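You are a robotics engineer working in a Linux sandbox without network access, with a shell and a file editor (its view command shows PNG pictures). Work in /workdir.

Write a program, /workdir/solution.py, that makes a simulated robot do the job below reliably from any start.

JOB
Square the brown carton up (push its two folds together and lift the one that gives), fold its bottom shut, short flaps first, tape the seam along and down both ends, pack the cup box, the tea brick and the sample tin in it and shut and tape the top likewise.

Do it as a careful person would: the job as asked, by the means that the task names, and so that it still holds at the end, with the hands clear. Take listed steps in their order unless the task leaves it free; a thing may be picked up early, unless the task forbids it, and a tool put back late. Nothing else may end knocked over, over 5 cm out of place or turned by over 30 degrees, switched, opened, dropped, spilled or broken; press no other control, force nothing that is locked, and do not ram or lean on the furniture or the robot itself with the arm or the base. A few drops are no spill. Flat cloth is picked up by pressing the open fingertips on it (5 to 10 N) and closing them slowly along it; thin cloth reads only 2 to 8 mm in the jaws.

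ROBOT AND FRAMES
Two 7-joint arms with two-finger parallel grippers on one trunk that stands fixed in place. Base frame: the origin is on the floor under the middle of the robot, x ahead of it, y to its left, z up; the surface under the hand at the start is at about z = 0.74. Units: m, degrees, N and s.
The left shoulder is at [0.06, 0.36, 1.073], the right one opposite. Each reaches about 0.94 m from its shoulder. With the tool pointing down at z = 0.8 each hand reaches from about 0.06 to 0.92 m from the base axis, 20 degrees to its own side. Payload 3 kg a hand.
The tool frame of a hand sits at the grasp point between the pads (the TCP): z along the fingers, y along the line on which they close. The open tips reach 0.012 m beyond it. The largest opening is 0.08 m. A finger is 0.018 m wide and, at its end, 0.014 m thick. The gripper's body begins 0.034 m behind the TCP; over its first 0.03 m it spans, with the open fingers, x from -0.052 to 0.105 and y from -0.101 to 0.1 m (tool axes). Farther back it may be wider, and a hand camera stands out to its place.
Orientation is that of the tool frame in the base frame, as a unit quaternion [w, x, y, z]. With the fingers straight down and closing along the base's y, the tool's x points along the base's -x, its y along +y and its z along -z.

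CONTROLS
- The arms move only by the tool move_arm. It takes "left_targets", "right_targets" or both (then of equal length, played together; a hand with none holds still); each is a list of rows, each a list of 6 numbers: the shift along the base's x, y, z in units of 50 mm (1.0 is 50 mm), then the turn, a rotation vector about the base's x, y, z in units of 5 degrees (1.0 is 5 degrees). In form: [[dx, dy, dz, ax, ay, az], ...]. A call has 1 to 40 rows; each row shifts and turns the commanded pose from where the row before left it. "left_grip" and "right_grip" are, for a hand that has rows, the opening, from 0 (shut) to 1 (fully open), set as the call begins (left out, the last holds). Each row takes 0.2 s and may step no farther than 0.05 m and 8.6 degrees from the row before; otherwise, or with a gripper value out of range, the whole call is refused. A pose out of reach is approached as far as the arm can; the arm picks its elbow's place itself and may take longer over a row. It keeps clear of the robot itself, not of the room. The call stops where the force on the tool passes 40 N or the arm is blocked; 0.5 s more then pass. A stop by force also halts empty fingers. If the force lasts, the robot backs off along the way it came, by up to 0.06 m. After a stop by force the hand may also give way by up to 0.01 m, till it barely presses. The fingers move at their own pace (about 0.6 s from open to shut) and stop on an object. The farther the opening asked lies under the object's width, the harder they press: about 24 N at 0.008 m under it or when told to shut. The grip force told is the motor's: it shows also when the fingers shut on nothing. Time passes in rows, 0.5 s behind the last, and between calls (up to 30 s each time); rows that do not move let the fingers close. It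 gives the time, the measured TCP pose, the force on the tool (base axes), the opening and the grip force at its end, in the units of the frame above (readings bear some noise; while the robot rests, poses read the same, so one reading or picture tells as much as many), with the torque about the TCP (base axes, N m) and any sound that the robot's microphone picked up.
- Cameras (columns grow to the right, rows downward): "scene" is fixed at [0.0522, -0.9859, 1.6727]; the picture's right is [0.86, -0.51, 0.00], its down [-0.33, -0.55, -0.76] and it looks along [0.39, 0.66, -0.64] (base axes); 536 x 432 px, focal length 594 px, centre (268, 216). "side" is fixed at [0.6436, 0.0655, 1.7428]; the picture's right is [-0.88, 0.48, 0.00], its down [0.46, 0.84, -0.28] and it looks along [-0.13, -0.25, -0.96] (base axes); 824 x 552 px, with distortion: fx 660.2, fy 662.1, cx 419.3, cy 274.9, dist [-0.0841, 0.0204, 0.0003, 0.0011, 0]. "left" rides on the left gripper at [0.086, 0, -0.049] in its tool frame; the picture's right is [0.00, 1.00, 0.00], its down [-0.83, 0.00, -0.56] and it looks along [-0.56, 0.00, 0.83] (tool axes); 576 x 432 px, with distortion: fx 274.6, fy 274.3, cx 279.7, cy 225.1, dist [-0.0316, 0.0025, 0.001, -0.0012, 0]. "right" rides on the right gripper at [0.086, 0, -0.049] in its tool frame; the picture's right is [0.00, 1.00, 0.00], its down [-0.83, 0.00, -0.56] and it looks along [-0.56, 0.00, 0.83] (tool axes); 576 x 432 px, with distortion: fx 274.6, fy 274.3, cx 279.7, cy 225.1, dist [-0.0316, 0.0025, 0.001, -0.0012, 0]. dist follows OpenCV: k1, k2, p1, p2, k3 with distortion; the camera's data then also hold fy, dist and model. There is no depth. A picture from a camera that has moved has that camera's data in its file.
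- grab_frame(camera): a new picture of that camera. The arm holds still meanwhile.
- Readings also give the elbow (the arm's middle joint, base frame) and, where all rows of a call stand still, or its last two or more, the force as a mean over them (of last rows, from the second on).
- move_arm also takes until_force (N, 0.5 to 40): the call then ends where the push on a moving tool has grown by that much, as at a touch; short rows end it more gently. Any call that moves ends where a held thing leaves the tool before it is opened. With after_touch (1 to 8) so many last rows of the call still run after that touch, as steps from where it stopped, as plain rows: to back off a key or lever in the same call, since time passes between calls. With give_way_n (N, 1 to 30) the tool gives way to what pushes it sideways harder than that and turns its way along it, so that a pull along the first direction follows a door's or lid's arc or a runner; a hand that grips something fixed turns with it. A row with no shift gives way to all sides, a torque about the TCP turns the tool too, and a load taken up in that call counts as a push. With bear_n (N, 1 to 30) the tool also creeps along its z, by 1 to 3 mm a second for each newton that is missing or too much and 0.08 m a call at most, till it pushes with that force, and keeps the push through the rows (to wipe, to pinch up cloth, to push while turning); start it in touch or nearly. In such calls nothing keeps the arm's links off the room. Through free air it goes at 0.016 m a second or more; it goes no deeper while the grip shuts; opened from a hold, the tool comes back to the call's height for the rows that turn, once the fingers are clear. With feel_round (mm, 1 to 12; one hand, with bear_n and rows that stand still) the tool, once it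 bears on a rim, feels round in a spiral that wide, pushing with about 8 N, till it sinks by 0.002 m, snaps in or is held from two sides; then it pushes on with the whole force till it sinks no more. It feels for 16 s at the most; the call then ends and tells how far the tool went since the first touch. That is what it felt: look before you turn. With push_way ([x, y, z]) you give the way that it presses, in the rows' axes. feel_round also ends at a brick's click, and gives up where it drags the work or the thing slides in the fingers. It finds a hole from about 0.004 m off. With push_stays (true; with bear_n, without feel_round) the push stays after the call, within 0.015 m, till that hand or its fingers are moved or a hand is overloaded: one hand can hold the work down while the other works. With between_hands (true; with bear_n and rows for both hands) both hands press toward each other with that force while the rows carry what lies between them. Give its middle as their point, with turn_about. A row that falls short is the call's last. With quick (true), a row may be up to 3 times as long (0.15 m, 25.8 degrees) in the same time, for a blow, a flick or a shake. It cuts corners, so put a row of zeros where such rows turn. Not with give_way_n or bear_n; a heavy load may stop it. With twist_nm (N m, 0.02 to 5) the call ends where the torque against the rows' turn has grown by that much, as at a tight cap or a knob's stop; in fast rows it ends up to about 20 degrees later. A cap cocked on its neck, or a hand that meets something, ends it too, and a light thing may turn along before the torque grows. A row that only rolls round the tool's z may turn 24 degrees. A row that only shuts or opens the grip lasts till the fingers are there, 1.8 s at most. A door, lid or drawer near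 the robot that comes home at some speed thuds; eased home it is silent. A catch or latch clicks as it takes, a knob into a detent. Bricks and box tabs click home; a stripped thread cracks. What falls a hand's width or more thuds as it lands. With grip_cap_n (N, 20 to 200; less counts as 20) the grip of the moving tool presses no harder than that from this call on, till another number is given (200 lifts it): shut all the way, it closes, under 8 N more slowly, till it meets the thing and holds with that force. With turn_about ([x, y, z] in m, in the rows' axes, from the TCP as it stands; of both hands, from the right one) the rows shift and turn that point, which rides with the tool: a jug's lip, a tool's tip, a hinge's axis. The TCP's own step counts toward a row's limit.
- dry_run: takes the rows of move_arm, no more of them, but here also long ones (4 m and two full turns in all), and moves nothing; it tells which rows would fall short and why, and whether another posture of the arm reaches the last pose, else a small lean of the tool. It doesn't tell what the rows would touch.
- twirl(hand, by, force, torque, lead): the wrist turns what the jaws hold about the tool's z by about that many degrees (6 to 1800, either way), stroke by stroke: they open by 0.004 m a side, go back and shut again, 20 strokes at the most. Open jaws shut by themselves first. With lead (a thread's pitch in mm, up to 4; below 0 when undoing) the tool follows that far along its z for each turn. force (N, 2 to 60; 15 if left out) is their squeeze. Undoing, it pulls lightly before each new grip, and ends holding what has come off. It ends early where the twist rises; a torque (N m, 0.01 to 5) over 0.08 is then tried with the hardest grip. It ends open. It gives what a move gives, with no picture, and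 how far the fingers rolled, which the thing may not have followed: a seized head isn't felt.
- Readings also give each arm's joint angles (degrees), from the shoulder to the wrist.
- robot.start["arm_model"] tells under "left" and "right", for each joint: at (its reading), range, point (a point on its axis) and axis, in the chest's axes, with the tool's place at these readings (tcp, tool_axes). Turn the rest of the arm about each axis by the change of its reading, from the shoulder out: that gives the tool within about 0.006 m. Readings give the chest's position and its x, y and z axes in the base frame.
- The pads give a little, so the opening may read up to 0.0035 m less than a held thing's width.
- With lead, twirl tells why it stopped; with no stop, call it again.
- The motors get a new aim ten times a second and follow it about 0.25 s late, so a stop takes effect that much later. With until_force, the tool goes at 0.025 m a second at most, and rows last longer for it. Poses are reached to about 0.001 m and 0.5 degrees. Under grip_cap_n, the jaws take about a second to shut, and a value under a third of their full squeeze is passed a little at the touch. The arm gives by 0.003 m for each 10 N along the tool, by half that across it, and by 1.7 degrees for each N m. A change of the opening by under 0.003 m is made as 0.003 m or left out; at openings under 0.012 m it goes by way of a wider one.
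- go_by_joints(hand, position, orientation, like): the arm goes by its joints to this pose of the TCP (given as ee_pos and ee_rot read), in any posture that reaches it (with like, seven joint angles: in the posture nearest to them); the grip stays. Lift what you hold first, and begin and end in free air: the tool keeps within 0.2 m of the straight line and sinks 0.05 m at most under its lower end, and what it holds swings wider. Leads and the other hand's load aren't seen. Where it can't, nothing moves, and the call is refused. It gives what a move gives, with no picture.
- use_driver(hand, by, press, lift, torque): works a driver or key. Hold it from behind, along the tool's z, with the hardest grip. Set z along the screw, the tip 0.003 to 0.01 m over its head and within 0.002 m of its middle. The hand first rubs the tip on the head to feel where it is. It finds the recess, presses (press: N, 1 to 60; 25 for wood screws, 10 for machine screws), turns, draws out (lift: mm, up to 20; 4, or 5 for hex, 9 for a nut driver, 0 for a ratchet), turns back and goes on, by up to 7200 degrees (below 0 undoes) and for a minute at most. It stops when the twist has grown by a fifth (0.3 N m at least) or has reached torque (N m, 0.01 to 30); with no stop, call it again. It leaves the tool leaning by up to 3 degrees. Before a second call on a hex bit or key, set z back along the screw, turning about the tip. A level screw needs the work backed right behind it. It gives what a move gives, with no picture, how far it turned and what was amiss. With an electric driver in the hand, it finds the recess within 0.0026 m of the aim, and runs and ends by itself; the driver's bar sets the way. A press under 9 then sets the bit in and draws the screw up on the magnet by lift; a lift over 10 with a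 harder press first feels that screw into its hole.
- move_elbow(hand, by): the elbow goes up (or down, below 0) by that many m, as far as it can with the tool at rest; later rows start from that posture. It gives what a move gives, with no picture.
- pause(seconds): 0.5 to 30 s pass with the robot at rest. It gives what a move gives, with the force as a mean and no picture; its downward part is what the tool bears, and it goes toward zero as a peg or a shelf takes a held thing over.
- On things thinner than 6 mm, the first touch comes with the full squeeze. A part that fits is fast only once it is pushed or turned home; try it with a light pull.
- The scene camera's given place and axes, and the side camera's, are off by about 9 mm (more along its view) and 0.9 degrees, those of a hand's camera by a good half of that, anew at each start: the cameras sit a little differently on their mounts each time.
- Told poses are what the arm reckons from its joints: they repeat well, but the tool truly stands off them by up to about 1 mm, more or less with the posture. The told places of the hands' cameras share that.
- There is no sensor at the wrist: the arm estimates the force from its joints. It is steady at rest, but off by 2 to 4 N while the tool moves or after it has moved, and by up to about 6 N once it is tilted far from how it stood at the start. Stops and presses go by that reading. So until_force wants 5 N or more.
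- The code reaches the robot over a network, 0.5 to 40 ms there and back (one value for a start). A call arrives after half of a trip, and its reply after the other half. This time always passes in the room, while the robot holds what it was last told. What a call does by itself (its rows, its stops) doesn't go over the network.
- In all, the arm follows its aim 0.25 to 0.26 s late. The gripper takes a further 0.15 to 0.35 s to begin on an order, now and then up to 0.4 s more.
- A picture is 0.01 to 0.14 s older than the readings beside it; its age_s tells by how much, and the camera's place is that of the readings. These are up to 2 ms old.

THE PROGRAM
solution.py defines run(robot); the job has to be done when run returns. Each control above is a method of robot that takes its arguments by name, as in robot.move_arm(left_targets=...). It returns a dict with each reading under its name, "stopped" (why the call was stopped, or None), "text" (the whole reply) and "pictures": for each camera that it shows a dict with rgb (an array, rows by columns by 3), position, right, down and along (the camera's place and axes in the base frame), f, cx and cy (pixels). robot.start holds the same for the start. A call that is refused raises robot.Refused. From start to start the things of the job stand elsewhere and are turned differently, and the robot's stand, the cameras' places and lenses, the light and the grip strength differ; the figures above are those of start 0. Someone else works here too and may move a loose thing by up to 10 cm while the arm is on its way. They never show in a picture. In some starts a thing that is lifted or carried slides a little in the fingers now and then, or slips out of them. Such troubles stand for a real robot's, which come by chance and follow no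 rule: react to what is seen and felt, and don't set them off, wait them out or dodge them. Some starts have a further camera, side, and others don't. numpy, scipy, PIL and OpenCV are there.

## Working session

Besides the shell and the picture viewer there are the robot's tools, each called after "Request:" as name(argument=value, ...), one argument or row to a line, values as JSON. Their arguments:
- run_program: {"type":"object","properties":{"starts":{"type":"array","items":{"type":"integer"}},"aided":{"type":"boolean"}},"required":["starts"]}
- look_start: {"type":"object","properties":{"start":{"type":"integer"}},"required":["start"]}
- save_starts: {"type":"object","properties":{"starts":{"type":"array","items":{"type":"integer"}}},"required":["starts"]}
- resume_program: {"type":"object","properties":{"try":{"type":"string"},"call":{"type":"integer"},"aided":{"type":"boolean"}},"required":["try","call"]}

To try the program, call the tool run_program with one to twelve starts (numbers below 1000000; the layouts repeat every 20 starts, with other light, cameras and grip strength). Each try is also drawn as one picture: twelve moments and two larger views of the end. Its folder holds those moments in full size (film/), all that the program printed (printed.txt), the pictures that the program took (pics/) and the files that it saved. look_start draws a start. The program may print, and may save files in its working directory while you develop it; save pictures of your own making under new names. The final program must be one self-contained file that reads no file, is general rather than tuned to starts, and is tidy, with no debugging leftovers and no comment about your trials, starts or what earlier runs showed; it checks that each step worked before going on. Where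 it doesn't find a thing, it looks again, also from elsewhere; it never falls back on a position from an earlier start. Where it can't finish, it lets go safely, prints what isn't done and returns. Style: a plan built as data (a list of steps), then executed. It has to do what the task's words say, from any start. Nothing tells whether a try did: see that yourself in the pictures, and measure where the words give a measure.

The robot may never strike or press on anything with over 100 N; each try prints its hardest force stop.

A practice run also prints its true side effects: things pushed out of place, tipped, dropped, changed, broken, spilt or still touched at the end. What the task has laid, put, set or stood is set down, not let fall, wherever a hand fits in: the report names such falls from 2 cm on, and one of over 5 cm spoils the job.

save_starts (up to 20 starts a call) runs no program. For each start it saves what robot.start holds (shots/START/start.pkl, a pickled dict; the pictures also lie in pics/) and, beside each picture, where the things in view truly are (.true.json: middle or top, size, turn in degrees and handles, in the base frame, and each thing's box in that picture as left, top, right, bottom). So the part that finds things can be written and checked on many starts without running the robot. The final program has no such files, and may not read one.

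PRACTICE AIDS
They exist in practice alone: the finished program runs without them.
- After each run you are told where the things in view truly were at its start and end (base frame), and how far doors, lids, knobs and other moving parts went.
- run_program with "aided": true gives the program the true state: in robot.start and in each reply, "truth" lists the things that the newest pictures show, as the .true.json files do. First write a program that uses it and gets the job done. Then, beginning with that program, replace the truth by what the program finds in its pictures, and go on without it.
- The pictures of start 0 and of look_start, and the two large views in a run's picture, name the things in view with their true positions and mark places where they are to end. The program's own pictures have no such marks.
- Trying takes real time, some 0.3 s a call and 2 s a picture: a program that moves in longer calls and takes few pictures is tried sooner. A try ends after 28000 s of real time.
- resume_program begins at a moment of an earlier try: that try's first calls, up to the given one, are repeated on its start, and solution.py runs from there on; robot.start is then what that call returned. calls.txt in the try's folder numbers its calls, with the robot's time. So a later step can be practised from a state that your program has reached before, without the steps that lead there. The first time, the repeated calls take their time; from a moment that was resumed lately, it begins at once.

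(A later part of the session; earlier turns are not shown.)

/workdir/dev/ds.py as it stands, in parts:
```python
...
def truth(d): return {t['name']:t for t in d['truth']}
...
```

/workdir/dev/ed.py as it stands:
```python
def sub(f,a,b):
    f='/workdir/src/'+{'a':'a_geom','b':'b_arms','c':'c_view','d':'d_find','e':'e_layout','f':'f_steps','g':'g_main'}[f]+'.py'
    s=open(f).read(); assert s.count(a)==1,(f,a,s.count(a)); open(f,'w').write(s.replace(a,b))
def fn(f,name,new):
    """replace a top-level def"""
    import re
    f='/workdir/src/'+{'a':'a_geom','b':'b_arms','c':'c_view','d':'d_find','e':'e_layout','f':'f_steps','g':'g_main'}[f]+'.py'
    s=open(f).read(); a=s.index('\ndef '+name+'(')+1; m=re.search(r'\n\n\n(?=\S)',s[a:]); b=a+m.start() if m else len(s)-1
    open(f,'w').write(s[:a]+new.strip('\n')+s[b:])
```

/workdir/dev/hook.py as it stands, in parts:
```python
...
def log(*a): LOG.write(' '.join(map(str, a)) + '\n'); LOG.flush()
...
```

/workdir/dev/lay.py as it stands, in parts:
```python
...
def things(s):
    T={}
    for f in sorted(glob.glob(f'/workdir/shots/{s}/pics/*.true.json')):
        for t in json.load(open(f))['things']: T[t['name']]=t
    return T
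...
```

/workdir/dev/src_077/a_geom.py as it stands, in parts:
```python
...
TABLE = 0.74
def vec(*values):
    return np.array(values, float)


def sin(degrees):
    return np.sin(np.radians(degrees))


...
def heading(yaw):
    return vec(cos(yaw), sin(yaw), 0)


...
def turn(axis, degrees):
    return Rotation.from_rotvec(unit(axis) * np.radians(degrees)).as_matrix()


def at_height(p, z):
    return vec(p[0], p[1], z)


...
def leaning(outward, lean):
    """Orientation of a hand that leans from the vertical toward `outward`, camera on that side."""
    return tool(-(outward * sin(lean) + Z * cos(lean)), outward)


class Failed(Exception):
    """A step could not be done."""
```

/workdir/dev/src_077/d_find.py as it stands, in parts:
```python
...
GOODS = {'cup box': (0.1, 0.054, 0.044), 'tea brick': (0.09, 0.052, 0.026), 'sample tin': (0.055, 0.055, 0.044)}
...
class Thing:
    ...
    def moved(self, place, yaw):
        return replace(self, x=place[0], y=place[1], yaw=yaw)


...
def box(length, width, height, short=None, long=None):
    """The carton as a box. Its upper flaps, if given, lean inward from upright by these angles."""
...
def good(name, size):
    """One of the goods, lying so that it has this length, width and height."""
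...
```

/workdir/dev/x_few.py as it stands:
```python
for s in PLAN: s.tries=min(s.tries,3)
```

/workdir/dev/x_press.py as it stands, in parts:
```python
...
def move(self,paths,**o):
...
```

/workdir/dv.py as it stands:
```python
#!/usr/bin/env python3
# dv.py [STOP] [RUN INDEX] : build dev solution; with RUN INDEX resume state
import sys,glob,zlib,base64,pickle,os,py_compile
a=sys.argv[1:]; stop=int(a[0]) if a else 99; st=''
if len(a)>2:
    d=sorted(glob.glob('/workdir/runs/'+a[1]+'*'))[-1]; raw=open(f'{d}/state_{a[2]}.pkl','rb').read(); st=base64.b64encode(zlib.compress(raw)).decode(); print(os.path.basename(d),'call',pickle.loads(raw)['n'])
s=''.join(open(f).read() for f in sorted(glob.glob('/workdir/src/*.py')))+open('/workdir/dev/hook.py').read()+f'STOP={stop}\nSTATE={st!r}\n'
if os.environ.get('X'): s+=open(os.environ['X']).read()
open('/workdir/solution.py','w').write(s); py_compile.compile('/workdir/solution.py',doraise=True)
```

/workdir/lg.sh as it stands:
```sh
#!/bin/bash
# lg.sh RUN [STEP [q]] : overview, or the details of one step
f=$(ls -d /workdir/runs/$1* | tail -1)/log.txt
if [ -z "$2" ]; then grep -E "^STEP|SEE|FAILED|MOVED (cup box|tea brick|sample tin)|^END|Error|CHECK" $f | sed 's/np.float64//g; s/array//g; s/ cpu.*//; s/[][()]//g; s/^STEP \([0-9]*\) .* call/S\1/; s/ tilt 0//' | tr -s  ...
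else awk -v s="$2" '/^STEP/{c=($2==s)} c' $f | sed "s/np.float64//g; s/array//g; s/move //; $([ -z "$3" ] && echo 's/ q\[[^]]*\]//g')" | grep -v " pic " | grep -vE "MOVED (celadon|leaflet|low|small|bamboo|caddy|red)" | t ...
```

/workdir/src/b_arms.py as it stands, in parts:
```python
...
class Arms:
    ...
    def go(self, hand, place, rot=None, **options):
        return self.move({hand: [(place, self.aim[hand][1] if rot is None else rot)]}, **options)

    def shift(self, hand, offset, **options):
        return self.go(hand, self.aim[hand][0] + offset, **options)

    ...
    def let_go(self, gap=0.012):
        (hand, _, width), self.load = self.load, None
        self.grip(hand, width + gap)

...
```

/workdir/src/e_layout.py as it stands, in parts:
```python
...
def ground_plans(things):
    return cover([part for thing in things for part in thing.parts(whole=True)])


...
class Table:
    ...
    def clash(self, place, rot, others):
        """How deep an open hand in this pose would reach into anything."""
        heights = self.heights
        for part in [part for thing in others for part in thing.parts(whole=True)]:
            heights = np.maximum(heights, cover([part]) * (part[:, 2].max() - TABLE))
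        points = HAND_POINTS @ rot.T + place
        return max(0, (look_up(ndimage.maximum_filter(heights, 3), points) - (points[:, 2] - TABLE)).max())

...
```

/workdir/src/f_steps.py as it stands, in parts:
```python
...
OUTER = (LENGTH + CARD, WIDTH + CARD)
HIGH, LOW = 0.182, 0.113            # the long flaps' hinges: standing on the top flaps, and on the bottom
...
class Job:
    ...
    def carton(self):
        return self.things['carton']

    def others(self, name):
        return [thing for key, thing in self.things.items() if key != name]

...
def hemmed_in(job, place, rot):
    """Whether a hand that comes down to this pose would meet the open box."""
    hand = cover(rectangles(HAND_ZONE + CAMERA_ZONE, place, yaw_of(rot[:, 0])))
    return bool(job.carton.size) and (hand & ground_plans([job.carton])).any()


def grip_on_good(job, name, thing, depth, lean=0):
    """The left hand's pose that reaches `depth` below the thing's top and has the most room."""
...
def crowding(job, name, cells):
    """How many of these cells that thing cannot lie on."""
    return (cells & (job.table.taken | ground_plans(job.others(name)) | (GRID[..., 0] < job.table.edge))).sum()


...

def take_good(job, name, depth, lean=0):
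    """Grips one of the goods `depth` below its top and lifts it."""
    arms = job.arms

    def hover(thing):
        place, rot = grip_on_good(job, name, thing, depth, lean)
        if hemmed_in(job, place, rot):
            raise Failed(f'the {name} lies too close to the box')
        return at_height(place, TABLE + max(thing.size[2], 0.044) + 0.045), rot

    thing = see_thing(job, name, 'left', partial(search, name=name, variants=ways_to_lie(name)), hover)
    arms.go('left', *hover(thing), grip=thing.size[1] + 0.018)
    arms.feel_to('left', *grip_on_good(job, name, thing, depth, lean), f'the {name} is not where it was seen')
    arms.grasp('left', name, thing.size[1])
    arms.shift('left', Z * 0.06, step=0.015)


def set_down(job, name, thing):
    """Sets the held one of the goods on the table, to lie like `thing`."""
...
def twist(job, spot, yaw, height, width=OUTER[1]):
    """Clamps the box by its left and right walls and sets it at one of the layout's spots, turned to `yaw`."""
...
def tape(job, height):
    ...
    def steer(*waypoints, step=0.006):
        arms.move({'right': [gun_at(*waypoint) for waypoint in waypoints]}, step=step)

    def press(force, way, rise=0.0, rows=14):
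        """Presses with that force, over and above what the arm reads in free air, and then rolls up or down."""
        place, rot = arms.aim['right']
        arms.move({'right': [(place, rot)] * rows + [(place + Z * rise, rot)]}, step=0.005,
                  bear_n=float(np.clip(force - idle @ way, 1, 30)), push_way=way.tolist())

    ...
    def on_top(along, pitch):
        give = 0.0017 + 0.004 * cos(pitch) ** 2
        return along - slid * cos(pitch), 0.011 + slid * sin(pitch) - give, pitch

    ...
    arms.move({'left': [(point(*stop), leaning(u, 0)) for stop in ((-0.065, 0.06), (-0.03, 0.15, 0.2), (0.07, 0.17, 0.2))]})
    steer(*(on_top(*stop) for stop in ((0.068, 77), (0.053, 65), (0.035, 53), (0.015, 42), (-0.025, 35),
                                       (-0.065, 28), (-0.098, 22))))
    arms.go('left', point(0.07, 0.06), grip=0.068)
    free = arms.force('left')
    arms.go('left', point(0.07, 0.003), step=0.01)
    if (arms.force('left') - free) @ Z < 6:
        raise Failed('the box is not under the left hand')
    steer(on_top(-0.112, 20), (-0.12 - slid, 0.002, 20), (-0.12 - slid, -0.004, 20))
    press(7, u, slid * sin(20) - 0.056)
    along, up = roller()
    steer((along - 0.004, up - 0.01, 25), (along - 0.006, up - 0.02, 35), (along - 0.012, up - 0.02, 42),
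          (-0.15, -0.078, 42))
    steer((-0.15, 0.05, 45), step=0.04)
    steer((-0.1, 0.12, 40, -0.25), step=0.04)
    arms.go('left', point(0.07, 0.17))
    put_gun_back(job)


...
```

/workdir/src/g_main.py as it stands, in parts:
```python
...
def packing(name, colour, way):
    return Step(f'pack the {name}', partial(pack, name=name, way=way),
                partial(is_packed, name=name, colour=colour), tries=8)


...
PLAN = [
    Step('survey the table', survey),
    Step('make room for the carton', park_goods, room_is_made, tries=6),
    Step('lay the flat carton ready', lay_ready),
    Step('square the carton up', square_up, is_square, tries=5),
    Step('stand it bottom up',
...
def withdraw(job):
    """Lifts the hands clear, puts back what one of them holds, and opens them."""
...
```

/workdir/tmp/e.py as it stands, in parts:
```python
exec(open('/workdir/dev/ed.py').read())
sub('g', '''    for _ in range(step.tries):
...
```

Request:
resume_program(
  try="085_start40",
  call=155,
  aided=true,
)

```text
start 40: the program ran to its end; ended at 653 s after 174 calls; force stops 0; side effects: none; picture: runs/090_start40/film.png
truly, at the start (base frame, m): brown carton middle [0.513, -0.225, 0.742], turned -171.0 degrees; cup box middle [0.471, 0.122, 0.762], turned -135.0 degrees; brown carton inside top [0.504, -0.177, 0.813], turned -171.0 degrees; tea brick middle [0.636, 0.083, 0.753], turned 57.0 degrees; sample tin middle [0.515, -0.01, 0.762], turned -36.0 degrees; leaflet middle [0.804, 0.23, 0.873], turned -90.0 degrees; brown carton left top flap middle [0.557, -0.307, 0.748], turned to 0.0 degrees (shut 90.0, open 0.0); leaflet middle [0.804, -0.325, 0.873], turned -90.0 degrees; brown carton front top flap middle [0.528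, -0.316, 0.742], turned to 0.0 degrees (shut 90.0, open 0.0); brown carton left wall middle [0.542, -0.221, 0.748], turned to 2.0 degrees (shut 90.0, open 0.0); celadon strainer middle [0.555, 0.295, 0.752], turned 90.0 degrees; small caddy middle [0.473, 0.265, 0.765], turned 90.0 degrees; bamboo scoop middle [0.623, 0.34, 0.747], turned -90.0 degrees; red tape gun middle [0.454, -0.548, 0.769], turned 5.0 degrees; brown carton back top flap middle [0.39, -0.338, 0.751], turned to 0.0 degrees (shut 90.0, open 0.0); brown carton left bottom flap middle [0.528, -0.134, 0.748], turned to 0.0 degrees (shut 90.0, open 0.0)
truly, at the end (base frame, m): brown carton middle [0.518, -0.097, 0.866], turned 28.0 degrees; cup box middle [0.403, 0.164, 0.762], turned 180.0 degrees; brown carton inside top [0.485, -0.033, 0.916], turned 28.0 degrees; tea brick middle [0.632, 0.165, 0.753], turned -180.0 degrees; sample tin middle [0.549, 0.218, 0.762], turned -35.0 degrees; brown carton right bottom flap middle [0.546, 0.001, 0.918], turned to 90.3 degrees (shut 90.0, open 0.0); brown carton left bottom flap middle [0.43, -0.063, 0.918], turned to 90.5 degrees (shut 90.0, open 0.0); brown carton back bottom flap middle [0.474, 0.002, 0.922], turned to 90.3 degrees (shut 90.0, open 0.0); brown carton front bottom flap middle [0.501, -0.065, 0.922], turned to 90.3 degrees (shut 90.0, open 0.0); brown carton right wall middle [0.578, 0.016, 0.866], turned to 87.2 degrees (shut 90.0, open 0.0); brown carton left wall middle [0.397, -0.078, 0.866], turned to 87.2 degrees (shut 90.0, open 0.0); brown carton back wall middle [0.457, 0.034, 0.866], turned to 92.8 degrees (shut 90.0, open 0.0); brown carton right top flap middle [0.578, 0.016, 0.779], turned to -0.0 degrees (shut 90.0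, open 0.0); brown carton left top flap middle [0.397, -0.078, 0.779], turned to 0.0 degrees (shut 90.0, open 0.0)
truly, parts that move: brown carton left top flap turns from 90 (shut) to 0 (open) degrees: 0 at the start, 0 to 0 on the way, 0 at the end; brown carton front top flap turns from 90 (shut) to 0 (open) degrees: 0 at the start, 0 to 1.2 on the way, 1.2 at the end; brown carton left wall turns from 90 (shut) to 0 (open) degrees: 2 at the start, 2 to 87.4 on the way, 87.2 at the end; brown carton back top flap turns from 90 (shut) to 0 (open) degrees: 0 at the start, -1 to 1 on the way, 0 at the end; brown carton left bottom flap turns from 90 (shut) to 0 (open) degrees: 0 at the start, 0 to 90.7 on the way, 90.5 at the end; brown carton front bottom flap turns from 90 (shut) to 0 (open) degrees: 50.5 at the start, 50.5 to 90.4 on the way, 90.3 at the end; brown carton back bottom flap turns from 90 (shut) to 0 (open) degrees: 50.7 at the start, 50.7 to 90.3 on the way, 90.3 at the end; brown carton right bottom flap turns from 90 (shut) to 0 (open) degrees: 90.5 at the start, 90.3 to 90.5 on the way, 90.3 at the end
tape the bottom: the tape gun slipped out of the fingers
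Not done: tape the bottom; have the tape gun out of the way; set it straight; roll it onto its end; roll it upright; open its top wide; pack the cup box; pack the tea brick; pack the sample tin; have the box at its place; fold the short top flaps; fold the long top flaps; set it for taping the top; tape the top; have the tape gun at its place
```

```bash
cd /workdir; ./lg.sh 090 | cut -c1-520
```

```text
S9 155 t=290 | SEE tape gun q0.88 err 1.1 0.4 0.3 | FAILED the tape gun slipped out of the fingers | SEE carton 0.487 -0.033 27.1 q0.93 2. 52. 50. err -0.5, -1.7, -0.1 bbf=50 fbf=50 lbf=90 rbf=90 rw=87 | CHECK tape top -5 tail 2 0 0 0 0 0 0 0 0 0 0 0 | CHECK tape top -6 tail 0 0 0 0 0 0 0 0 0 0 0 0 | FAILED check
S9 176 t=322 | SEE carton 0.487 -0.033 27.2 q0.92 2. 52. 51. err -0.3, -1.5, -0.0 bbf=50 fbf=50 lbf=90 rbf=90 rw=87 | SEE carton 0.487 -0.033 27.2 q0.88 2. 52. 50. err -0.1, -1.6, -0.0 bbf=50 fbf=50 lbf=90 rbf=90 rw=87 | SEE carton 0.487 -0.033 27.2 q0.92 2. 52. 51. err -0.2, -1.8, 0.0 bbf=50 fbf=50 lbf=90 rbf=90 rw=87 | SEE tape gun q0.92 err 0.9 -0.9 -0.1 | CHECK handle 20.8 | SEE carton 0.487 -0.032 27.4 q0.90 2. 80. 77. err -0.5, -1.2, -0.0 bbf=90 fbf=90 lbf=90 rbf=90 rw=87 | CHECK tape top 68 tail 11 0 0 0 0 0
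S9 282 t=541 | SEE tape gun q0.87 err 1.1 -0.2 0.3 | CHECK handle 21.8 | SEE carton 0.487 -0.032 27.5 q0.90 2. 80. 77. err -0.5, -1.2, 0.1 bbf=90 fbf=90 lbf=90 rbf=90 rw=87 | CHECK tape top 68 tail 10 0 0 0 0 0 1 0 0 0 0 0 | CHECK tape top 66 tail 8 0 0 0 0 0 0 0 0 0 0 0 | FAILED check |END call 329 652.7 bbf=90 fbf=90 lbf=90 rbf=90 rw=87
```

```bash
cd /workdir && for r in 080_start84 077_start78 074_start71 090_start40; do echo $r; awk '/CHECK handle/{n=0} /move/{n++; if(n>=12&&n<=14&&seen)print} /CHECK handle/{seen=1}' runs/$r/log.txt | sed 's/move //' | tr -s ' ' | cut -c1-130 | head -6; done; python3 - <<'E'
exec(open('/workdir/dev/ed.py').read())
sub('f',"""    steer(on_top(-0.112, 20), (-0.12 - slid, 0.002, 20), (-0.12 - slid, -0.004, 20))
    press(7, u, slid * sin(20) - 0.056)
""","""    low = 20 if arms.reply['right_grip_force'] > 22 else 5       # the flatter the gun, the less it pries the fingers open
    steer(on_top(-0.112, low), (-0.12 - slid, 0.002, low), (-0.12 - slid, -0.004, low))
    press(7, u, slid * sin(low) - 0.056)
""")
sub('f',"steer((along - 0.004, up - 0.01, 25),","steer((along - 0.004, up - 0.01, low + 5),")
E
sed -i 's/,3)/,2)/' dev/x_few.py; X=dev/x_few.py ./dv.py 10 085_start40 9
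```

```text
080_start84
 .180 344s r[ 0.232 -0.165 1.012] F[ 2 4 -11] g22 q[-10 -4 13 160 56 110 -51] GUN[1 0 1] tilt90/90 G20
 .181 349s r[ 0.241 -0.161 0.957] F[ -6 -2 -11] g23 q[ -9 9 14 156 55 103 -56] rip, rip GUN[ 2 -2 0] tilt90/90 G20
 .182 353s r[ 0.251 -0.157 0.997] F[ 0 -1 -13] g23 q[ -9 4 13 157 58 109 -33] GUN[ 2 -1 1] tilt89/89 G20
 .337 696s r[ 0.235 -0.165 0.943] F[ 1 0 -11] g22 q[ -5 11 9 156 54 101 -59] GUN[-1 1 0] tilt91/90 G20
 .338 701s r[ 0.25 -0.157 0.888] F[ -4 -3 -11] g24 q[ -4 24 9 150 54 96 -63] rip, rip, snap, rip GUN[ 2 -4 -1] tilt90/90 G20
 .339 705s r[ 0.253 -0.156 0.927] F[ 1 0 -11] g24 q[ -4 19 8 152 57 102 -41] GUN[ 2 -4 -1] tilt91/89 G20
077_start78
 .167 322s r[ 0.186 -0.168 1.015] F[-1 -3 -4] g22 q[ -9 -12 13 168 56 111 -52] GUN[ 1 0 -2] tilt90/89 G21
 .168 328s r[ 0.201 -0.159 0.96 ] F[-4 -3 -3] g24 q[ -8 4 14 163 56 102 -58] rip, rip GUN[ 4 -4 -3] tilt89/89 G21
 .169 331s r[ 0.205 -0.156 0.997] F[-3 -1 -4] g24 q[ -9 -1 13 164 59 109 -36] GUN[ 4 -5 -3] tilt90/90 G21
 .328 675s r[ 0.188 -0.162 0.944] F[-2 -3 -4] g22 q[ -1 6 7 164 56 100 -62] GUN[0 0 0] tilt90/89 G21
 .329 681s r[ 0.201 -0.155 0.888] F[-6 -4 -4] g24 q[ 0 21 7 158 56 94 -67] rip, rip, snap, rip GUN[ 1 -3 -1] tilt89/89 G21
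 .330 684s r[ 0.205 -0.155 0.928] F[-2 -1 -6] g24 q[ 0 16 6 160 58 101 -45] GUN[ 1 -3 -1] tilt90/90 G21
074_start71
 .170 331s r[ 0.208 -0.161 1.015] F[ 0 -2 -4] g22 q[ -7 -8 11 164 58 110 -51] GUN[ 2 1 -2] tilt90/90 G21
 .171 336s r[ 0.218 -0.155 0.96 ] F[-4 -3 -2] g23 q[ -6 6 12 160 57 102 -58] rip, rip GUN[ 4 -2 -2] tilt90/90 G20
 .172 340s r[ 0.227 -0.152 0.996] F[ 1 -1 -4] g23 q[ -6 2 11 161 60 109 -35] GUN[ 3 -1 -1] tilt90/90 G21
090_start40
 .266 505s r[ 0.233 -0.164 1.015] F[-3 -2 -4] g22 q[-11 -4 14 160 56 110 -50] GUN[ 1 1 -5] tilt90/89 G20
 .267 510s r[ 0.247 -0.157 0.959] F[-7 -2 -2] g24 q[ -9 9 14 155 55 103 -56] GUN[ 3 -3 -4] tilt90/89 G20
 .268 514s r[ 0.252 -0.154 0.996] F[-4 -1 -4] g23 q[-10 5 13 157 59 109 -33] snap GUN[ 6 -2 -5] tilt91/90 G20
 .309 611s r[ 0.231 -0.166 1.014] F[-5 -2 -2] g22 q[-16 -4 19 160 56 111 -51] GUN[ 2 0 -1] tilt91/90 G20
 .310 616s r[ 0.246 -0.158 0.959] F[-7 -2 -4] g24 q[-15 10 19 156 55 102 -55] GUN[ 4 -3 -2] tilt90/90 G20
 .311 620s r[ 0.252 -0.155 0.996] F[-5 -2 -4] g24 q[-15 5 18 156 58 109 -33] snap GUN[ 5 -3 -2] tilt91/90 G20
085_start40 call 155
```

Request:
resume_program(
  try="085_start40",
  call=155,
  aided=true,
)

```text
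start 40: the program ran to its end; ended at 449 s after 80 calls; force stops 0; side effects: none; picture: runs/091_start40/film.png
truly, at the start (base frame, m): brown carton middle [0.513, -0.225, 0.742], turned -171.0 degrees; cup box middle [0.471, 0.122, 0.762], turned -135.0 degrees; brown carton inside top [0.504, -0.177, 0.813], turned -171.0 degrees; tea brick middle [0.636, 0.083, 0.753], turned 57.0 degrees; sample tin middle [0.515, -0.01, 0.762], turned -36.0 degrees; leaflet middle [0.804, 0.23, 0.873], turned -90.0 degrees; brown carton left top flap middle [0.557, -0.307, 0.748], turned to 0.0 degrees (shut 90.0, open 0.0); leaflet middle [0.804, -0.325, 0.873], turned -90.0 degrees; brown carton front top flap middle [0.528, -0.316, 0.742], turned to 0.0 degrees (shut 90.0, open 0.0); brown carton left wall middle [0.542, -0.221, 0.748], turned to 2.0 degrees (shut 90.0, open 0.0); celadon strainer middle [0.555, 0.295, 0.752], turned 90.0 degrees; small caddy middle [0.473, 0.265, 0.765], turned 90.0 degrees; bamboo scoop middle [0.623, 0.34, 0.747], turned -90.0 degrees; red tape gun middle [0.454, -0.548, 0.769], turned 5.0 degrees; brown carton back top flap middle [0.39, -0.338, 0.751], turned to 0.0 degrees (shut 90.0, open 0.0); brown carton left bottom flap middle [0.528, -0.134, 0.748], turned to 0.0 degrees (shut 90.0, open 0.0)
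truly, at the end (base frame, m): brown carton middle [0.519, -0.096, 0.866], turned 28.0 degrees; cup box middle [0.403, 0.164, 0.762], turned 180.0 degrees; brown carton inside top [0.486, -0.033, 0.916], turned 28.0 degrees; tea brick middle [0.632, 0.165, 0.753], turned -180.0 degrees; sample tin middle [0.549, 0.218, 0.762], turned -35.0 degrees; brown carton left bottom flap middle [0.431, -0.063, 0.918], turned to 90.6 degrees (shut 90.0, open 0.0); brown carton right bottom flap middle [0.546, 0.001, 0.918], turned to 90.4 degrees (shut 90.0, open 0.0); brown carton front bottom flap middle [0.502, -0.065, 0.922], turned to 90.3 degrees (shut 90.0, open 0.0); brown carton back bottom flap middle [0.475, 0.002, 0.922], turned to 90.3 degrees (shut 90.0, open 0.0); brown carton left wall middle [0.398, -0.079, 0.866], turned to 87.2 degrees (shut 90.0, open 0.0); brown carton right wall middle [0.579, 0.016, 0.866], turned to 87.2 degrees (shut 90.0, open 0.0); brown carton back wall middle [0.458, 0.034, 0.866], turned to 92.8 degrees (shut 90.0, open 0.0); brown carton left top flap middle [0.398, -0.079, 0.779], turned to 0.0 degrees (shut 90.0, open 0.0); brown carton right top flap middle [0.579, 0.016, 0.779], turned to -0.0 degrees (shut 90.0, open 0.0)
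truly, parts that move: brown carton left top flap turns from 90 (shut) to 0 (open) degrees: 0 at the start, 0 to 0 on the way, 0 at the end; brown carton front top flap turns from 90 (shut) to 0 (open) degrees: 0 at the start, 0 to 0.8 on the way, 0.8 at the end; brown carton left wall turns from 90 (shut) to 0 (open) degrees: 2 at the start, 2 to 87.4 on the way, 87.2 at the end; brown carton back top flap turns from 90 (shut) to 0 (open) degrees: 0 at the start, 0 to 1.4 on the way, 0.8 at the end; brown carton left bottom flap turns from 90 (shut) to 0 (open) degrees: 0 at the start, 0 to 90.7 on the way, 90.6 at the end; brown carton front bottom flap turns from 90 (shut) to 0 (open) degrees: 50.5 at the start, 50.5 to 90.4 on the way, 90.3 at the end; brown carton back bottom flap turns from 90 (shut) to 0 (open) degrees: 50.7 at the start, 50.7 to 90.3 on the way, 90.3 at the end; brown carton right bottom flap turns from 90 (shut) to 0 (open) degrees: 90.5 at the start, 90.4 to 90.5 on the way, 90.4 at the end
tape the bottom: the tape gun slipped out of the fingers
Not done: tape the bottom
```

```bash
cd /workdir; ./lg.sh 091 | cut -c1-620;  ./lg.sh 091 9 q | sed -n '26,32p'
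```

```text
S9 155 t=290 | SEE tape gun q0.87 err 1.3 0.3 0.2 | FAILED the tape gun slipped out of the fingers | SEE carton 0.487 -0.033 27.2 q0.92 2. 52. 51. err -0.4, -1.7, 0.0 bbf=50 fbf=50 lbf=90 rbf=90 rw=87 | CHECK tape top -5 tail 0 0 0 0 0 0 0 0 0 0 0 0 | CHECK tape top -7 tail 0 0 0 0 0 1 0 0 0 0 0 0 | FAILED check
S9 173 t=317 | SEE carton 0.487 -0.033 27.2 q0.92 2. 52. 50. err -0.4, -1.5, 0.0 bbf=50 fbf=50 lbf=90 rbf=90 rw=87 | SEE tape gun q0.88 err 1.1 -0.8 -0.0 | CHECK handle 21.8 | SEE carton 0.488 -0.032 27.8 q0.87 2. 79. 77. err -0.5, -0.8, 0.1 bbf=90 fbf=90 lbf=90 rbf=90 rw=87 | CHECK tape top 69 tail 8 1 0 0 0 0 0 0 0 0 0 0 | CHECK tape top 66 tail 41 33 31 30 27 28 27 24 20 7 0 0 | FAILED check |END call 235 448.8 bbf=90 fbf=90 lbf=90 rbf=90 rw=87
 SEE carton 0.487 -0.033 27.2 q0.92 [ 2. 52. 50.] err (([-0.4, -1.5]), (0.0)) bbf=50 fbf=50 lbf=90 rbf=90 rw=87 cpu 0.9
 .177 323s l[0.453 0.365 1.135] F[ 1 -1 2] g80 q[ 3 -22 -5 130 2 84 -3] r[ 0.453 -0.364 1.134] F[-2 -1 0] g80 q[-10 -22 7 130 6 84 -6] 
 .180 325s l[0.45 0.179 1.096] F[ 1 -1 0] g80 q[ 12 -21 7 137 17 66 11] r[ 0.449 -0.177 1.094] F[-1 0 1] g80 q[ -2 -22 20 137 22 67 7] 
 .183 328s l[0.556 0.346 1.099] F[ 0 -1 0] g80 q[ 13 -14 -10 131 -6 55 -84] r[ 0.555 -0.345 1.098] F[0 0 0] g80 q[ 0 -14 3 132 -2 55 -87] 
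 .186 330s l[0.637 0.26 1.103] F[ 0 -1 2] g80 q[ 19 2 -6 114 -14 59 -116] r[ 0.637 -0.258 1.103] F[ 1 -1 0] g80 q[ 6 2 8 113 -14 59 -115] 
 locate red or tape 0.5967 -0.5891 0.5 q0.75 []
 .189 338s r[ 0.408 -0.556 0.999] F[0 0 0] g80 q[-18 -13 -9 142 -9 65 -22] 
```

```bash
cd /workdir && python3 - <<'E'
exec(open('/workdir/dev/ed.py').read())
sub('f','''def take_good(job, name, depth, lean=0):
    """Grips one of the goods `depth` below its top and lifts it."""
''','''def lay_flat(job, name, thing):
    """Draws a thing that stands on a narrow side over by the fingertips on its top edge, to a side that has room."""
    arms, (_, width, height) = job.arms, thing.size
    top, rot = grip_on_good(job, name, thing, 0)

    def trouble(way):
        landing = ground_plans([thing.moved(thing.place + way * share * height, thing.yaw) for share in (0.8, 1.2)])
        end = top + way * (width / 2 + 0.7 * height) - Z * 0.2 * height
        return crowding(job, name, landing) + 10000 * job.table.clash(end, rot, job.others(name)) + 200 * hemmed_in(job, end, rot)

    way = min((heading(thing.yaw + 90), heading(thing.yaw - 90)), key=trouble)
    arms.go('left', top + way * width / 2 + Z * 0.015, rot, grip=0)
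    thing.quality = 0
    if arms.shift('left', -Z * 0.02, step=0.002, until_force=6):
        touch, lever = arms.aim['left'][0] - Z * 0.001, Z * height - way * 0.012
        arms.move({'left': [(touch - lever + turn(np.cross(Z, way), angle) @ lever, rot) for angle in range(0, 51, 5)]},
                  step=0.005)


def take_good(job, name, depth, lean=0):
    """Grips one of the goods `depth` below its top and lifts it."""
''')
sub('f','''    arms.go('left', *hover(thing), grip=thing.size[1] + 0.018)
''','''    if thing.size != GOODS[name]:
        lay_flat(job, name, thing)
        raise Failed(f'the {name} had toppled')
    arms.go('left', *hover(thing), grip=thing.size[1] + 0.018)
''')
sub('g',"colour=colour), tries=8)","colour=colour), tries=12)")
sub('g',"park_goods, room_is_made, tries=6)","park_goods, room_is_made, tries=9)")
E
cat > dev/x_topple.py <<'E'
def topple_test(job):
    arms=job.arms; P=arms.robot
    job.things['carton']=box(*OUTER,HIGH).moved(job.carton.place,job.carton.yaw)
    for name,axis,ang in CASES:
        home=job.things[name]
        for k in range(5):
            try:
                take_good(job,name,0.012); break
            except Failed as e:
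                P.grab_frame(camera='left'); t=P.truth[name]
                log('  CHECK',name,e,job.things[name].size,'now',t['centre'],t['tilt']); withdraw(job)
        else:
            log('  CHECK gave up',name); continue
        log('  CHECK took',name,'after',k)
        if not ang: set_down(job,name,job.things[name]); continue
        p=vec(0.47,0.2,0.95); r=leaning(heading(180),0)
        arms.go('left',at_height(arms.aim['left'][0],0.97)); arms.go('left',p,r)
        arms.go('left',p-Z*0.07,turn(axis,ang)@r); arms.let_go(0.02); arms.go('left',p+Z*0.05,r)
        P.grab_frame(camera='left'); t=P.truth[name]; log('  CHECK dropped',name,t['centre'],t['tilt'])
        job.things[name].quality=0
    raise SystemExit
CASES=[('sample tin',X,-65),('sample tin',X,0),('cup box',X,-65),('cup box',X,0),('tea brick',X,-70),('tea brick',X,0)]
PLAN[9].action=topple_test
E
X=dev/x_topple.py ./dv.py 10 085_start40 9
```

```text
085_start40 call 155
```

Request:
resume_program(
  try="085_start40",
  call=155,
  aided=true,
)

```text
start 40: the program ran to its end; ended at 500 s after 164 calls; force stops 0; side effects: boxed cups was dropped, not set down; tea brick was dropped, not set down; cup box was let fall 6 cm into its place; tea brick was let fall 6 cm into its place; picture: runs/092_start40/film.png
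truly, at the start (base frame, m): brown carton middle [0.513, -0.225, 0.742], turned -171.0 degrees; cup box middle [0.471, 0.122, 0.762], turned -135.0 degrees; brown carton inside top [0.504, -0.177, 0.813], turned -171.0 degrees; tea brick middle [0.636, 0.083, 0.753], turned 57.0 degrees; sample tin middle [0.515, -0.01, 0.762], turned -36.0 degrees; leaflet middle [0.804, 0.23, 0.873], turned -90.0 degrees; brown carton left top flap middle [0.557, -0.307, 0.748], turned to 0.0 degrees (shut 90.0, open 0.0); leaflet middle [0.804, -0.325, 0.873], turned -90.0 degrees; brown carton front top flap middle [0.528, -0.316, 0.742], turned to 0.0 degrees (shut 90.0, open 0.0); brown carton left wall middle [0.542, -0.221, 0.748], turned to 2.0 degrees (shut 90.0, open 0.0); celadon strainer middle [0.555, 0.295, 0.752], turned 90.0 degrees; small caddy middle [0.473, 0.265, 0.765], turned 90.0 degrees; bamboo scoop middle [0.623, 0.34, 0.747], turned -90.0 degrees; red tape gun middle [0.454, -0.548, 0.769], turned 5.0 degrees; brown carton back top flap middle [0.39, -0.338, 0.751], turned to 0.0 degrees (shut 90.0, open 0.0); brown carton left bottom flap middle [0.528, -0.134, 0.748], turned to 0.0 degrees (shut 90.0, open 0.0)
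truly, at the end (base frame, m): brown carton middle [0.518, -0.097, 0.866], turned 27.0 degrees; cup box middle [0.467, 0.182, 0.762], turned -3.0 degrees; brown carton inside top [0.485, -0.033, 0.916], turned 27.0 degrees; tea brick middle [0.47, 0.159, 0.797], turned -179.0 degrees; sample tin middle [0.546, 0.177, 0.762], turned 80.0 degrees; brown carton front bottom flap middle [0.505, -0.072, 0.945], turned to 50.5 degrees (shut 90.0, open 0.0); brown carton right bottom flap middle [0.546, 0.0, 0.918], turned to 90.5 degrees (shut 90.0, open 0.0); brown carton back bottom flap middle [0.47, 0.009, 0.945], turned to 50.7 degrees (shut 90.0, open 0.0); brown carton left bottom flap middle [0.429, -0.063, 0.918], turned to 90.7 degrees (shut 90.0, open 0.0); leaflet middle [0.804, 0.23, 0.873], turned -90.0 degrees; leaflet middle [0.804, -0.325, 0.873], turned -90.0 degrees; brown carton right wall middle [0.578, 0.015, 0.866], turned to 87.4 degrees (shut 90.0, open 0.0); brown carton back wall middle [0.458, 0.034, 0.866], turned to 92.6 degrees (shut 90.0, open 0.0); brown carton left wall middle [0.397, -0.078, 0.866], turned to 87.4 degrees (shut 90.0, open 0.0)
truly, parts that move: brown carton left top flap turns from 90 (shut) to 0 (open) degrees: 0 at the start, 0 to 0 on the way, 0 at the end; brown carton front top flap turns from 90 (shut) to 0 (open) degrees: 0 at the start, 0 to 0.2 on the way, 0.2 at the end; brown carton left wall turns from 90 (shut) to 0 (open) degrees: 2 at the start, 2 to 87.4 on the way, 87.4 at the end; brown carton back top flap turns from 90 (shut) to 0 (open) degrees: 0 at the start, 0 to 1 on the way, 1 at the end; brown carton left bottom flap turns from 90 (shut) to 0 (open) degrees: 0 at the start, 0 to 90.7 on the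 way, 90.7 at the end; brown carton front bottom flap turns from 90 (shut) to 0 (open) degrees: 50.5 at the start, 50.5 to 50.5 on the way, 50.5 at the end; brown carton back bottom flap turns from 90 (shut) to 0 (open) degrees: 50.7 at the start, 50.7 to 50.7 on the way, 50.7 at the end; brown carton right bottom flap turns from 90 (shut) to 0 (open) degrees: 90.5 at the start, 90.5 to 90.5 on the way, 90.5 at the end
```

```bash
cd /workdir; grep -E "CHECK|FAIL|SEE|locate|Error" runs/092*/log.txt | cut -c1-160
```

```text
    locate green 0.5468 0.2163 100.2 q0.92 []
  SEE sample tin q0.92 err [-2.2 -1.7] -44.8 tilt 0
  CHECK took sample tin after 0
  CHECK dropped sample tin [0.54, 0.175, 0.762] 180
    locate green 0.5378 0.1734 21.3 q0.96 []
    locate green 0.5376 0.1737 27.3 q0.93 []
  SEE sample tin q0.93 err [-2.4 -1.3] 78.3 tilt 180
  CHECK took sample tin after 0
    locate blue 0.4003 0.1633 0.1 q0.85 []
  SEE cup box q0.85 err [-2.7 -0.7] 0.1 tilt 0
  CHECK took cup box after 0
  CHECK dropped cup box [0.462, 0.177, 0.783] 27
    locate blue 0.4617 0.1661 155.6 q0.73 []
    locate blue 0.4662 0.1756 173.0 q0.51 []
  SEE cup box q0.51 err [ 4.2 -1.4] 2.0 tilt 27
  CHECK cup box the cup box had toppled (0.1, 0.044, 0.054) now [0.467, 0.184, 0.762] 0
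    locate blue 0.4678 0.1816 -3.3 q0.88 []
    locate blue 0.4662 0.1824 -2.8 q0.95 []
  SEE cup box q0.95 err [-0.8 -1.6] 0.2 tilt 0
  CHECK took cup box after 1
    locate cream 0.6332 0.1631 -0.1 q0.88 []
  SEE tea brick q0.88 err [-0.8 -1.9] -0.1 tilt 0
  CHECK tea brick the tea brick slipped out of the fingers (0.09, 0.052, 0.026) now [0.635, 0.166, 0.753] 0
    locate cream 0.6346 0.1644 1.0 q0.95 []
  SEE tea brick q0.95 err [-0.4 -1.6] -0.0 tilt 0
  CHECK took tea brick after 1
  CHECK dropped tea brick [0.47, 0.159, 0.797] 0
    locate cream 0.4747 0.1341 7.3 q0.45 []
  CHECK tea brick the tea brick lies too close to the box (0.09, 0.026, 0.052) now [0.47, 0.159, 0.797] 0
  CHECK tea brick the tea brick lies too close to the box (0.09, 0.026, 0.052) now [0.47, 0.159, 0.797] 0
  CHECK tea brick the tea brick lies too close to the box (0.09, 0.026, 0.052) now [0.47, 0.159, 0.797] 0
  CHECK tea brick the tea brick lies too close to the box (0.09, 0.026, 0.052) now [0.47, 0.159, 0.797] 0
  CHECK tea brick the tea brick lies too close to the box (0.09, 0.026, 0.052) now [0.47, 0.159, 0.797] 0
  CHECK gave up tea brick
```

```bash
cd /workdir && cat > dev/x_topple.py <<'E'
def topple_test(job):
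    arms=job.arms; P=arms.robot
    job.things['carton']=box(*OUTER,HIGH).moved(job.carton.place,job.carton.yaw)
    job.layout.taping=vec(0.49,-0.17,TABLE); twist(job,'taping',0,HIGH)
    arms.shift('right',-Y*0.1)
    def truth(name):
        P.grab_frame(camera='left'); t=P.truth[name]; return t['centre'],t['yaw'],t['tilt']
    def take(name,lean):
        for k in range(5):
            try:
                take_good(job,name,0.012,lean); log('  CHECK took',name,'after',k); return True
            except Failed as e:
                log('  CHECK',name,e,job.things[name].size,'now',truth(name)); withdraw(job)
        log('  CHECK gave up',name); raise SystemExit
    for name,side in CASES:
        home=job.things[name]; L,W,H=GOODS[name]
        take(name,25)
        p=vec(0.5,0.06,TABLE+L/2); out=heading(0)
        arms.go('left',at_height(arms.aim['left'][0],0.95)); arms.go('left',at_height(p,0.95),leaning(out,25))
        r=leaning(out,25); r=turn(Y,-90)@r
        arms.go('left',at_height(p,0.95),r,slack=0.05); arms.go('left',p+Z*0.02,r,slack=0.05); arms.go('left',p-Z*0.005,r,step=0.003,until_force=6,slack=0.05)
        arms.let_go(0.02); arms.go('left',at_height(p,0.98),slack=0.05); arms.go('left',at_height(p,0.98),leaning(out,0),slack=0.05)
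        c,y,t=truth(name); log('  CHECK stood',name,c,y,t)
        if side:
            job.things[name]=good(name,(H,W,L)).moved(c,0); lay_flat(job,name,job.things[name]); arms.shift('left',Z*0.15); log('  CHECK on side',truth(name))
        job.things[name].quality=0
        take(name,0); set_down(job,name,home)
    raise SystemExit
CASES=[('sample tin',0),('cup box',1),('tea brick',1),('cup box',0),('tea brick',0)]
PLAN[9].action=topple_test
E
X=dev/x_topple.py ./dv.py 10 085_start40 9
```

```text
085_start40 call 155
```

Request:
resume_program(
  try="085_start40",
  call=155,
  aided=true,
)

```text
start 40: the program ran to its end; ended at 485 s after 138 calls; force stops 0; side effects: none; picture: runs/093_start40/film.png
truly, at the start (base frame, m): brown carton middle [0.513, -0.225, 0.742], turned -171.0 degrees; cup box middle [0.471, 0.122, 0.762], turned -135.0 degrees; brown carton inside top [0.504, -0.177, 0.813], turned -171.0 degrees; tea brick middle [0.636, 0.083, 0.753], turned 57.0 degrees; sample tin middle [0.515, -0.01, 0.762], turned -36.0 degrees; leaflet middle [0.804, 0.23, 0.873], turned -90.0 degrees; brown carton left top flap middle [0.557, -0.307, 0.748], turned to 0.0 degrees (shut 90.0, open 0.0); leaflet middle [0.804, -0.325, 0.873], turned -90.0 degrees; brown carton front top flap middle [0.528, -0.316, 0.742], turned to 0.0 degrees (shut 90.0, open 0.0); brown carton left wall middle [0.542, -0.221, 0.748], turned to 2.0 degrees (shut 90.0, open 0.0); celadon strainer middle [0.555, 0.295, 0.752], turned 90.0 degrees; small caddy middle [0.473, 0.265, 0.765], turned 90.0 degrees; bamboo scoop middle [0.623, 0.34, 0.747], turned -90.0 degrees; red tape gun middle [0.454, -0.548, 0.769], turned 5.0 degrees;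 brown carton back top flap middle [0.39, -0.338, 0.751], turned to 0.0 degrees (shut 90.0, open 0.0); brown carton left bottom flap middle [0.528, -0.134, 0.748], turned to 0.0 degrees (shut 90.0, open 0.0)
truly, at the end (base frame, m): brown carton middle [0.488, -0.24, 0.866], turned 0.0 degrees; cup box middle [0.402, 0.164, 0.762], turned 180.0 degrees; brown carton inside top [0.487, -0.169, 0.916], turned 0.0 degrees; tea brick middle [0.632, 0.165, 0.753], turned -180.0 degrees; sample tin middle [0.53, 0.06, 0.767], turned 91.0 degrees; brown carton back bottom flap middle [0.494, -0.124, 0.945], turned to 50.7 degrees (shut 90.0, open 0.0); brown carton back wall middle [0.494, -0.097, 0.866], turned to 92.8 degrees (shut 90.0, open 0.0); brown carton left bottom flap middle [0.425, -0.17, 0.918], turned to 90.6 degrees (shut 90.0, open 0.0); brown carton right bottom flap middle [0.557, -0.167, 0.918], turned to 90.4 degrees (shut 90.0, open 0.0); brown carton left wall middle [0.389, -0.169, 0.866], turned to 87.2 degrees (shut 90.0, open 0.0); brown carton back top flap middle [0.494, -0.097, 0.775], turned to 0.4 degrees (shut 90.0, open 0.0); brown carton front bottom flap middle [0.488, -0.213, 0.945], turned to 50.5 degrees (shut 90.0, open 0.0); brown carton right wall middle [0.593, -0.168, 0.866], turned to 87.2 degrees (shut 90.0, open 0.0); small caddy middle [0.473, 0.265, 0.765], turned 90.0 degrees; brown carton left top flap middle [0.389, -0.169, 0.779], turned to 0.0 degrees (shut 90.0, open 0.0); brown carton right top flap middle [0.593, -0.168, 0.779], turned to -0.0 degrees (shut 90.0, open 0.0)
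truly, parts that move: brown carton left top flap turns from 90 (shut) to 0 (open) degrees: 0 at the start, 0 to 0 on the way, 0 at the end; brown carton front top flap turns from 90 (shut) to 0 (open) degrees: 0 at the start, 0 to 0.3 on the way, 0.2 at the end; brown carton left wall turns from 90 (shut) to 0 (open) degrees: 2 at the start, 2 to 87.4 on the way, 87.2 at the end; brown carton back top flap turns from 90 (shut) to 0 (open) degrees: 0 at the start, 0 to 1 on the way, 0.4 at the end; brown carton left bottom flap turns from 90 (shut) to 0 (open) degrees: 0 at the start, 0 to 90.7 on the way, 90.6 at the end; brown carton front bottom flap turns from 90 (shut) to 0 (open) degrees: 50.5 at the start, 50.5 to 50.5 on the way, 50.5 at the end; brown carton back bottom flap turns from 90 (shut) to 0 (open) degrees: 50.7 at the start, 50.7 to 50.7 on the way, 50.7 at the end; brown carton right bottom flap turns from 90 (shut) to 0 (open) degrees: 90.5 at the start, 90.4 to 90.5 on the way, 90.4 at the end
```

```bash
cd /workdir; grep -E "CHECK|FAIL|Error" runs/093*/log.txt | cut -c1-160
```

```text
  CHECK took sample tin after 0
  CHECK stood sample tin [0.525, 0.058, 0.768] 91.0 89
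  CHECK sample tin the sample tin had toppled (0.055, 0.044, 0.055) now ([0.526, 0.06, 0.767], 91.0, 89)
  CHECK sample tin the sample tin had toppled (0.055, 0.044, 0.055) now ([0.528, 0.06, 0.767], 91.0, 89)
  CHECK sample tin the sample tin had toppled (0.055, 0.044, 0.055) now ([0.528, 0.06, 0.767], 91.0, 89)
  CHECK sample tin the sample tin had toppled (0.055, 0.044, 0.055) now ([0.529, 0.06, 0.767], 91.0, 89)
  CHECK sample tin the sample tin had toppled (0.055, 0.044, 0.055) now ([0.53, 0.06, 0.767], 91.0, 89)
  CHECK gave up sample tin
```

```bash
cd /workdir && sed -n '/CHECK stood/,$p' runs/093*/log.txt | grep -v " pic " | sed 's/ q\[[^]]*\]//g; s/move //' | tr -s ' ' | cut -c1-150 | sed -n 6,20p; ls runs/093*/pics | tail -3; grep -n "pic left" runs/093*/log.txt | sed -n 7,9p
```

```text
 locate green 0.5246 0.0568 91.0 q0.94 []
 .191 351s l[0.524 0.058 0.999] F[-1 -1 1] g80 
 .192 353s l[0.524 0.057 0.839] F[0 0 0] g80 
 locate green 0.5236 0.0569 91.4 q0.91 []
 SEE sample tin q0.91 err [-1.4 -1.1] 0.4 tilt 89
 .194 355s l[0.501 0.056 0.821] F[ 2 -1 1] g0 
 .195 358s l[0.5 0.056 0.806] F[ 0 -1 1] g0 row 10 (left hand): the force on the tool changed by as muc 
 .196 360s l[0.454 0.055 0.795] F[1 0 0] g0 
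 CHECK sample tin the sample tin had toppled (0.055, 0.044, 0.055) now ([0.526, 0.06, 0.767], 91.0, 89)
 .198 362s l[0.454 0.055 0.795] F[1 0 0] g12 
 .199 364s l[0.455 0.056 1. ] F[2 0 1] g12 
 .200 365s r[ 0.639 -0.258 1.101] F[ 1 0 -1] g80 
 .201 366s r[ 0.639 -0.258 1.199] F[ 0 0 -1] g80 
 .202 371s l[0.381 0.514 1.202] F[1 0 1] g80 r[ 0.381 -0.513 1.2 ] F[-1 0 0] g80 
 .205 372s l[0.376 0.329 1.159] F[ 0 -1 1] g80 r[ 0.377 -0.327 1.158] F[-1 -1 0] g80 
327_left.png
331_left.json
331_left.png
45:   .193 pic left
51:   .197 pic left
58:   .203 pic left
```

```bash
cd /workdir && python3 - <<'E'
exec(open('/workdir/dev/ed.py').read())
sub('f',"top + way * width / 2 + Z * 0.015, rot, grip=0)","top + way * (width / 2 - 0.008) + Z * 0.015, rot, grip=0)")
sub('f',"arms.aim['left'][0] - Z * 0.001, Z * height - way * 0.012","arms.aim['left'][0] - Z * 0.003, Z * height - way * 0.014")
E
sed -i 's/for k in range(5)/for k in range(3)/; s/log(.  CHECK gave up.,name); raise SystemExit/log("  CHECK gave up",name); raise SystemExit/' dev/x_topple.py; X=dev/x_topple.py ./dv.py 10 085_start40 9
```

```text
085_start40 call 155
```

Request:
resume_program(
  try="085_start40",
  call=155,
  aided=true,
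)

```text
start 40: the program ran to its end; ended at 326 s after 22 calls; force stops 0; side effects: sample tin was dropped, not set down; sample tin was let fall 9 cm into its place; picture: runs/094_start40/film.png
truly, at the start (base frame, m): brown carton middle [0.513, -0.225, 0.742], turned -171.0 degrees; cup box middle [0.471, 0.122, 0.762], turned -135.0 degrees; brown carton inside top [0.504, -0.177, 0.813], turned -171.0 degrees; tea brick middle [0.636, 0.083, 0.753], turned 57.0 degrees; sample tin middle [0.515, -0.01, 0.762], turned -36.0 degrees; leaflet middle [0.804, 0.23, 0.873], turned -90.0 degrees; brown carton left top flap middle [0.557, -0.307, 0.748], turned to 0.0 degrees (shut 90.0, open 0.0); leaflet middle [0.804, -0.325, 0.873], turned -90.0 degrees; brown carton front top flap middle [0.528, -0.316, 0.742], turned to 0.0 degrees (shut 90.0, open 0.0); brown carton left wall middle [0.542, -0.221, 0.748], turned to 2.0 degrees (shut 90.0, open 0.0); celadon strainer middle [0.555, 0.295, 0.752], turned 90.0 degrees; small caddy middle [0.473, 0.265, 0.765], turned 90.0 degrees; bamboo scoop middle [0.623, 0.34, 0.747], turned -90.0 degrees; red tape gun middle [0.454, -0.548, 0.769], turned 5.0 degrees; brown carton back top flap middle [0.39, -0.338, 0.751], turned to 0.0 degrees (shut 90.0, open 0.0); brown carton left bottom flap middle [0.528, -0.134, 0.748], turned to 0.0 degrees (shut 90.0, open 0.0)
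truly, at the end (base frame, m): brown carton middle [0.488, -0.24, 0.866], turned 0.0 degrees; cup box middle [0.403, 0.164, 0.762], turned 180.0 degrees; tea brick middle [0.632, 0.165, 0.753], turned -180.0 degrees; sample tin middle [0.564, 0.225, 0.762], turned -43.0 degrees; small caddy middle [0.473, 0.265, 0.765], turned 90.0 degrees; celadon strainer middle [0.555, 0.295, 0.752], turned 90.0 degrees; caddy stopper middle [0.473, 0.34, 0.751], turned 90.0 degrees; bamboo scoop middle [0.623, 0.34, 0.747], turned -90.0 degrees; celadon pitcher middle [0.555, 0.39, 0.766], turned -90.0 degrees; celadon cup middle [0.395, 0.32, 0.755], turned 90.0 degrees; leaflet middle [0.804, 0.23, 0.873], turned -90.0 degrees; clay lid rest middle [0.32, 0.275, 0.753], turned 90.0 degrees; celadon cup middle [0.395, 0.4, 0.755], turned 90.0 degrees; celadon cup middle [0.32, 0.36, 0.755], turned 90.0 degrees; brown carton front bottom flap middle [0.488, -0.213, 0.945], turned to 50.4 degrees (shut 90.0, open 0.0); brown carton back wall middle [0.494, -0.097, 0.866], turned to 92.8 degrees (shut 90.0, open 0.0)
truly, parts that move: brown carton left top flap turns from 90 (shut) to 0 (open) degrees: 0 at the start, 0 to 0 on the way, 0 at the end; brown carton front top flap turns from 90 (shut) to 0 (open) degrees: 0 at the start, 0 to 0.2 on the way, 0.2 at the end; brown carton left wall turns from 90 (shut) to 0 (open) degrees: 2 at the start, 2 to 87.4 on the way, 87.2 at the end; brown carton back top flap turns from 90 (shut) to 0 (open) degrees: 0 at the start, 0 to 1 on the way, 0.4 at the end; brown carton left bottom flap turns from 90 (shut) to 0 (open) degrees: 0 at the start, 0 to 90.7 on the way, 90.6 at the end; brown carton front bottom flap turns from 90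 (shut) to 0 (open) degrees: 50.5 at the start, 50.4 to 50.5 on the way, 50.4 at the end; brown carton back bottom flap turns from 90 (shut) to 0 (open) degrees: 50.7 at the start, 50.7 to 50.7 on the way, 50.7 at the end; brown carton right bottom flap turns from 90 (shut) to 0 (open) degrees: 90.5 at the start, 90.4 to 90.5 on the way, 90.4 at the end
tape the bottom: the left hand fell short of its aim
tape the bottom: the left hand fell short of its aim
Not done: tape the bottom
```

```bash
cd /workdir; grep -E "CHECK|FAIL|Error" runs/094*/log.txt | cut -c1-160
```

```text
  CHECK took sample tin after 0
  FAILED the left hand fell short of its aim
  FAILED check the left hand fell short of its aim
```

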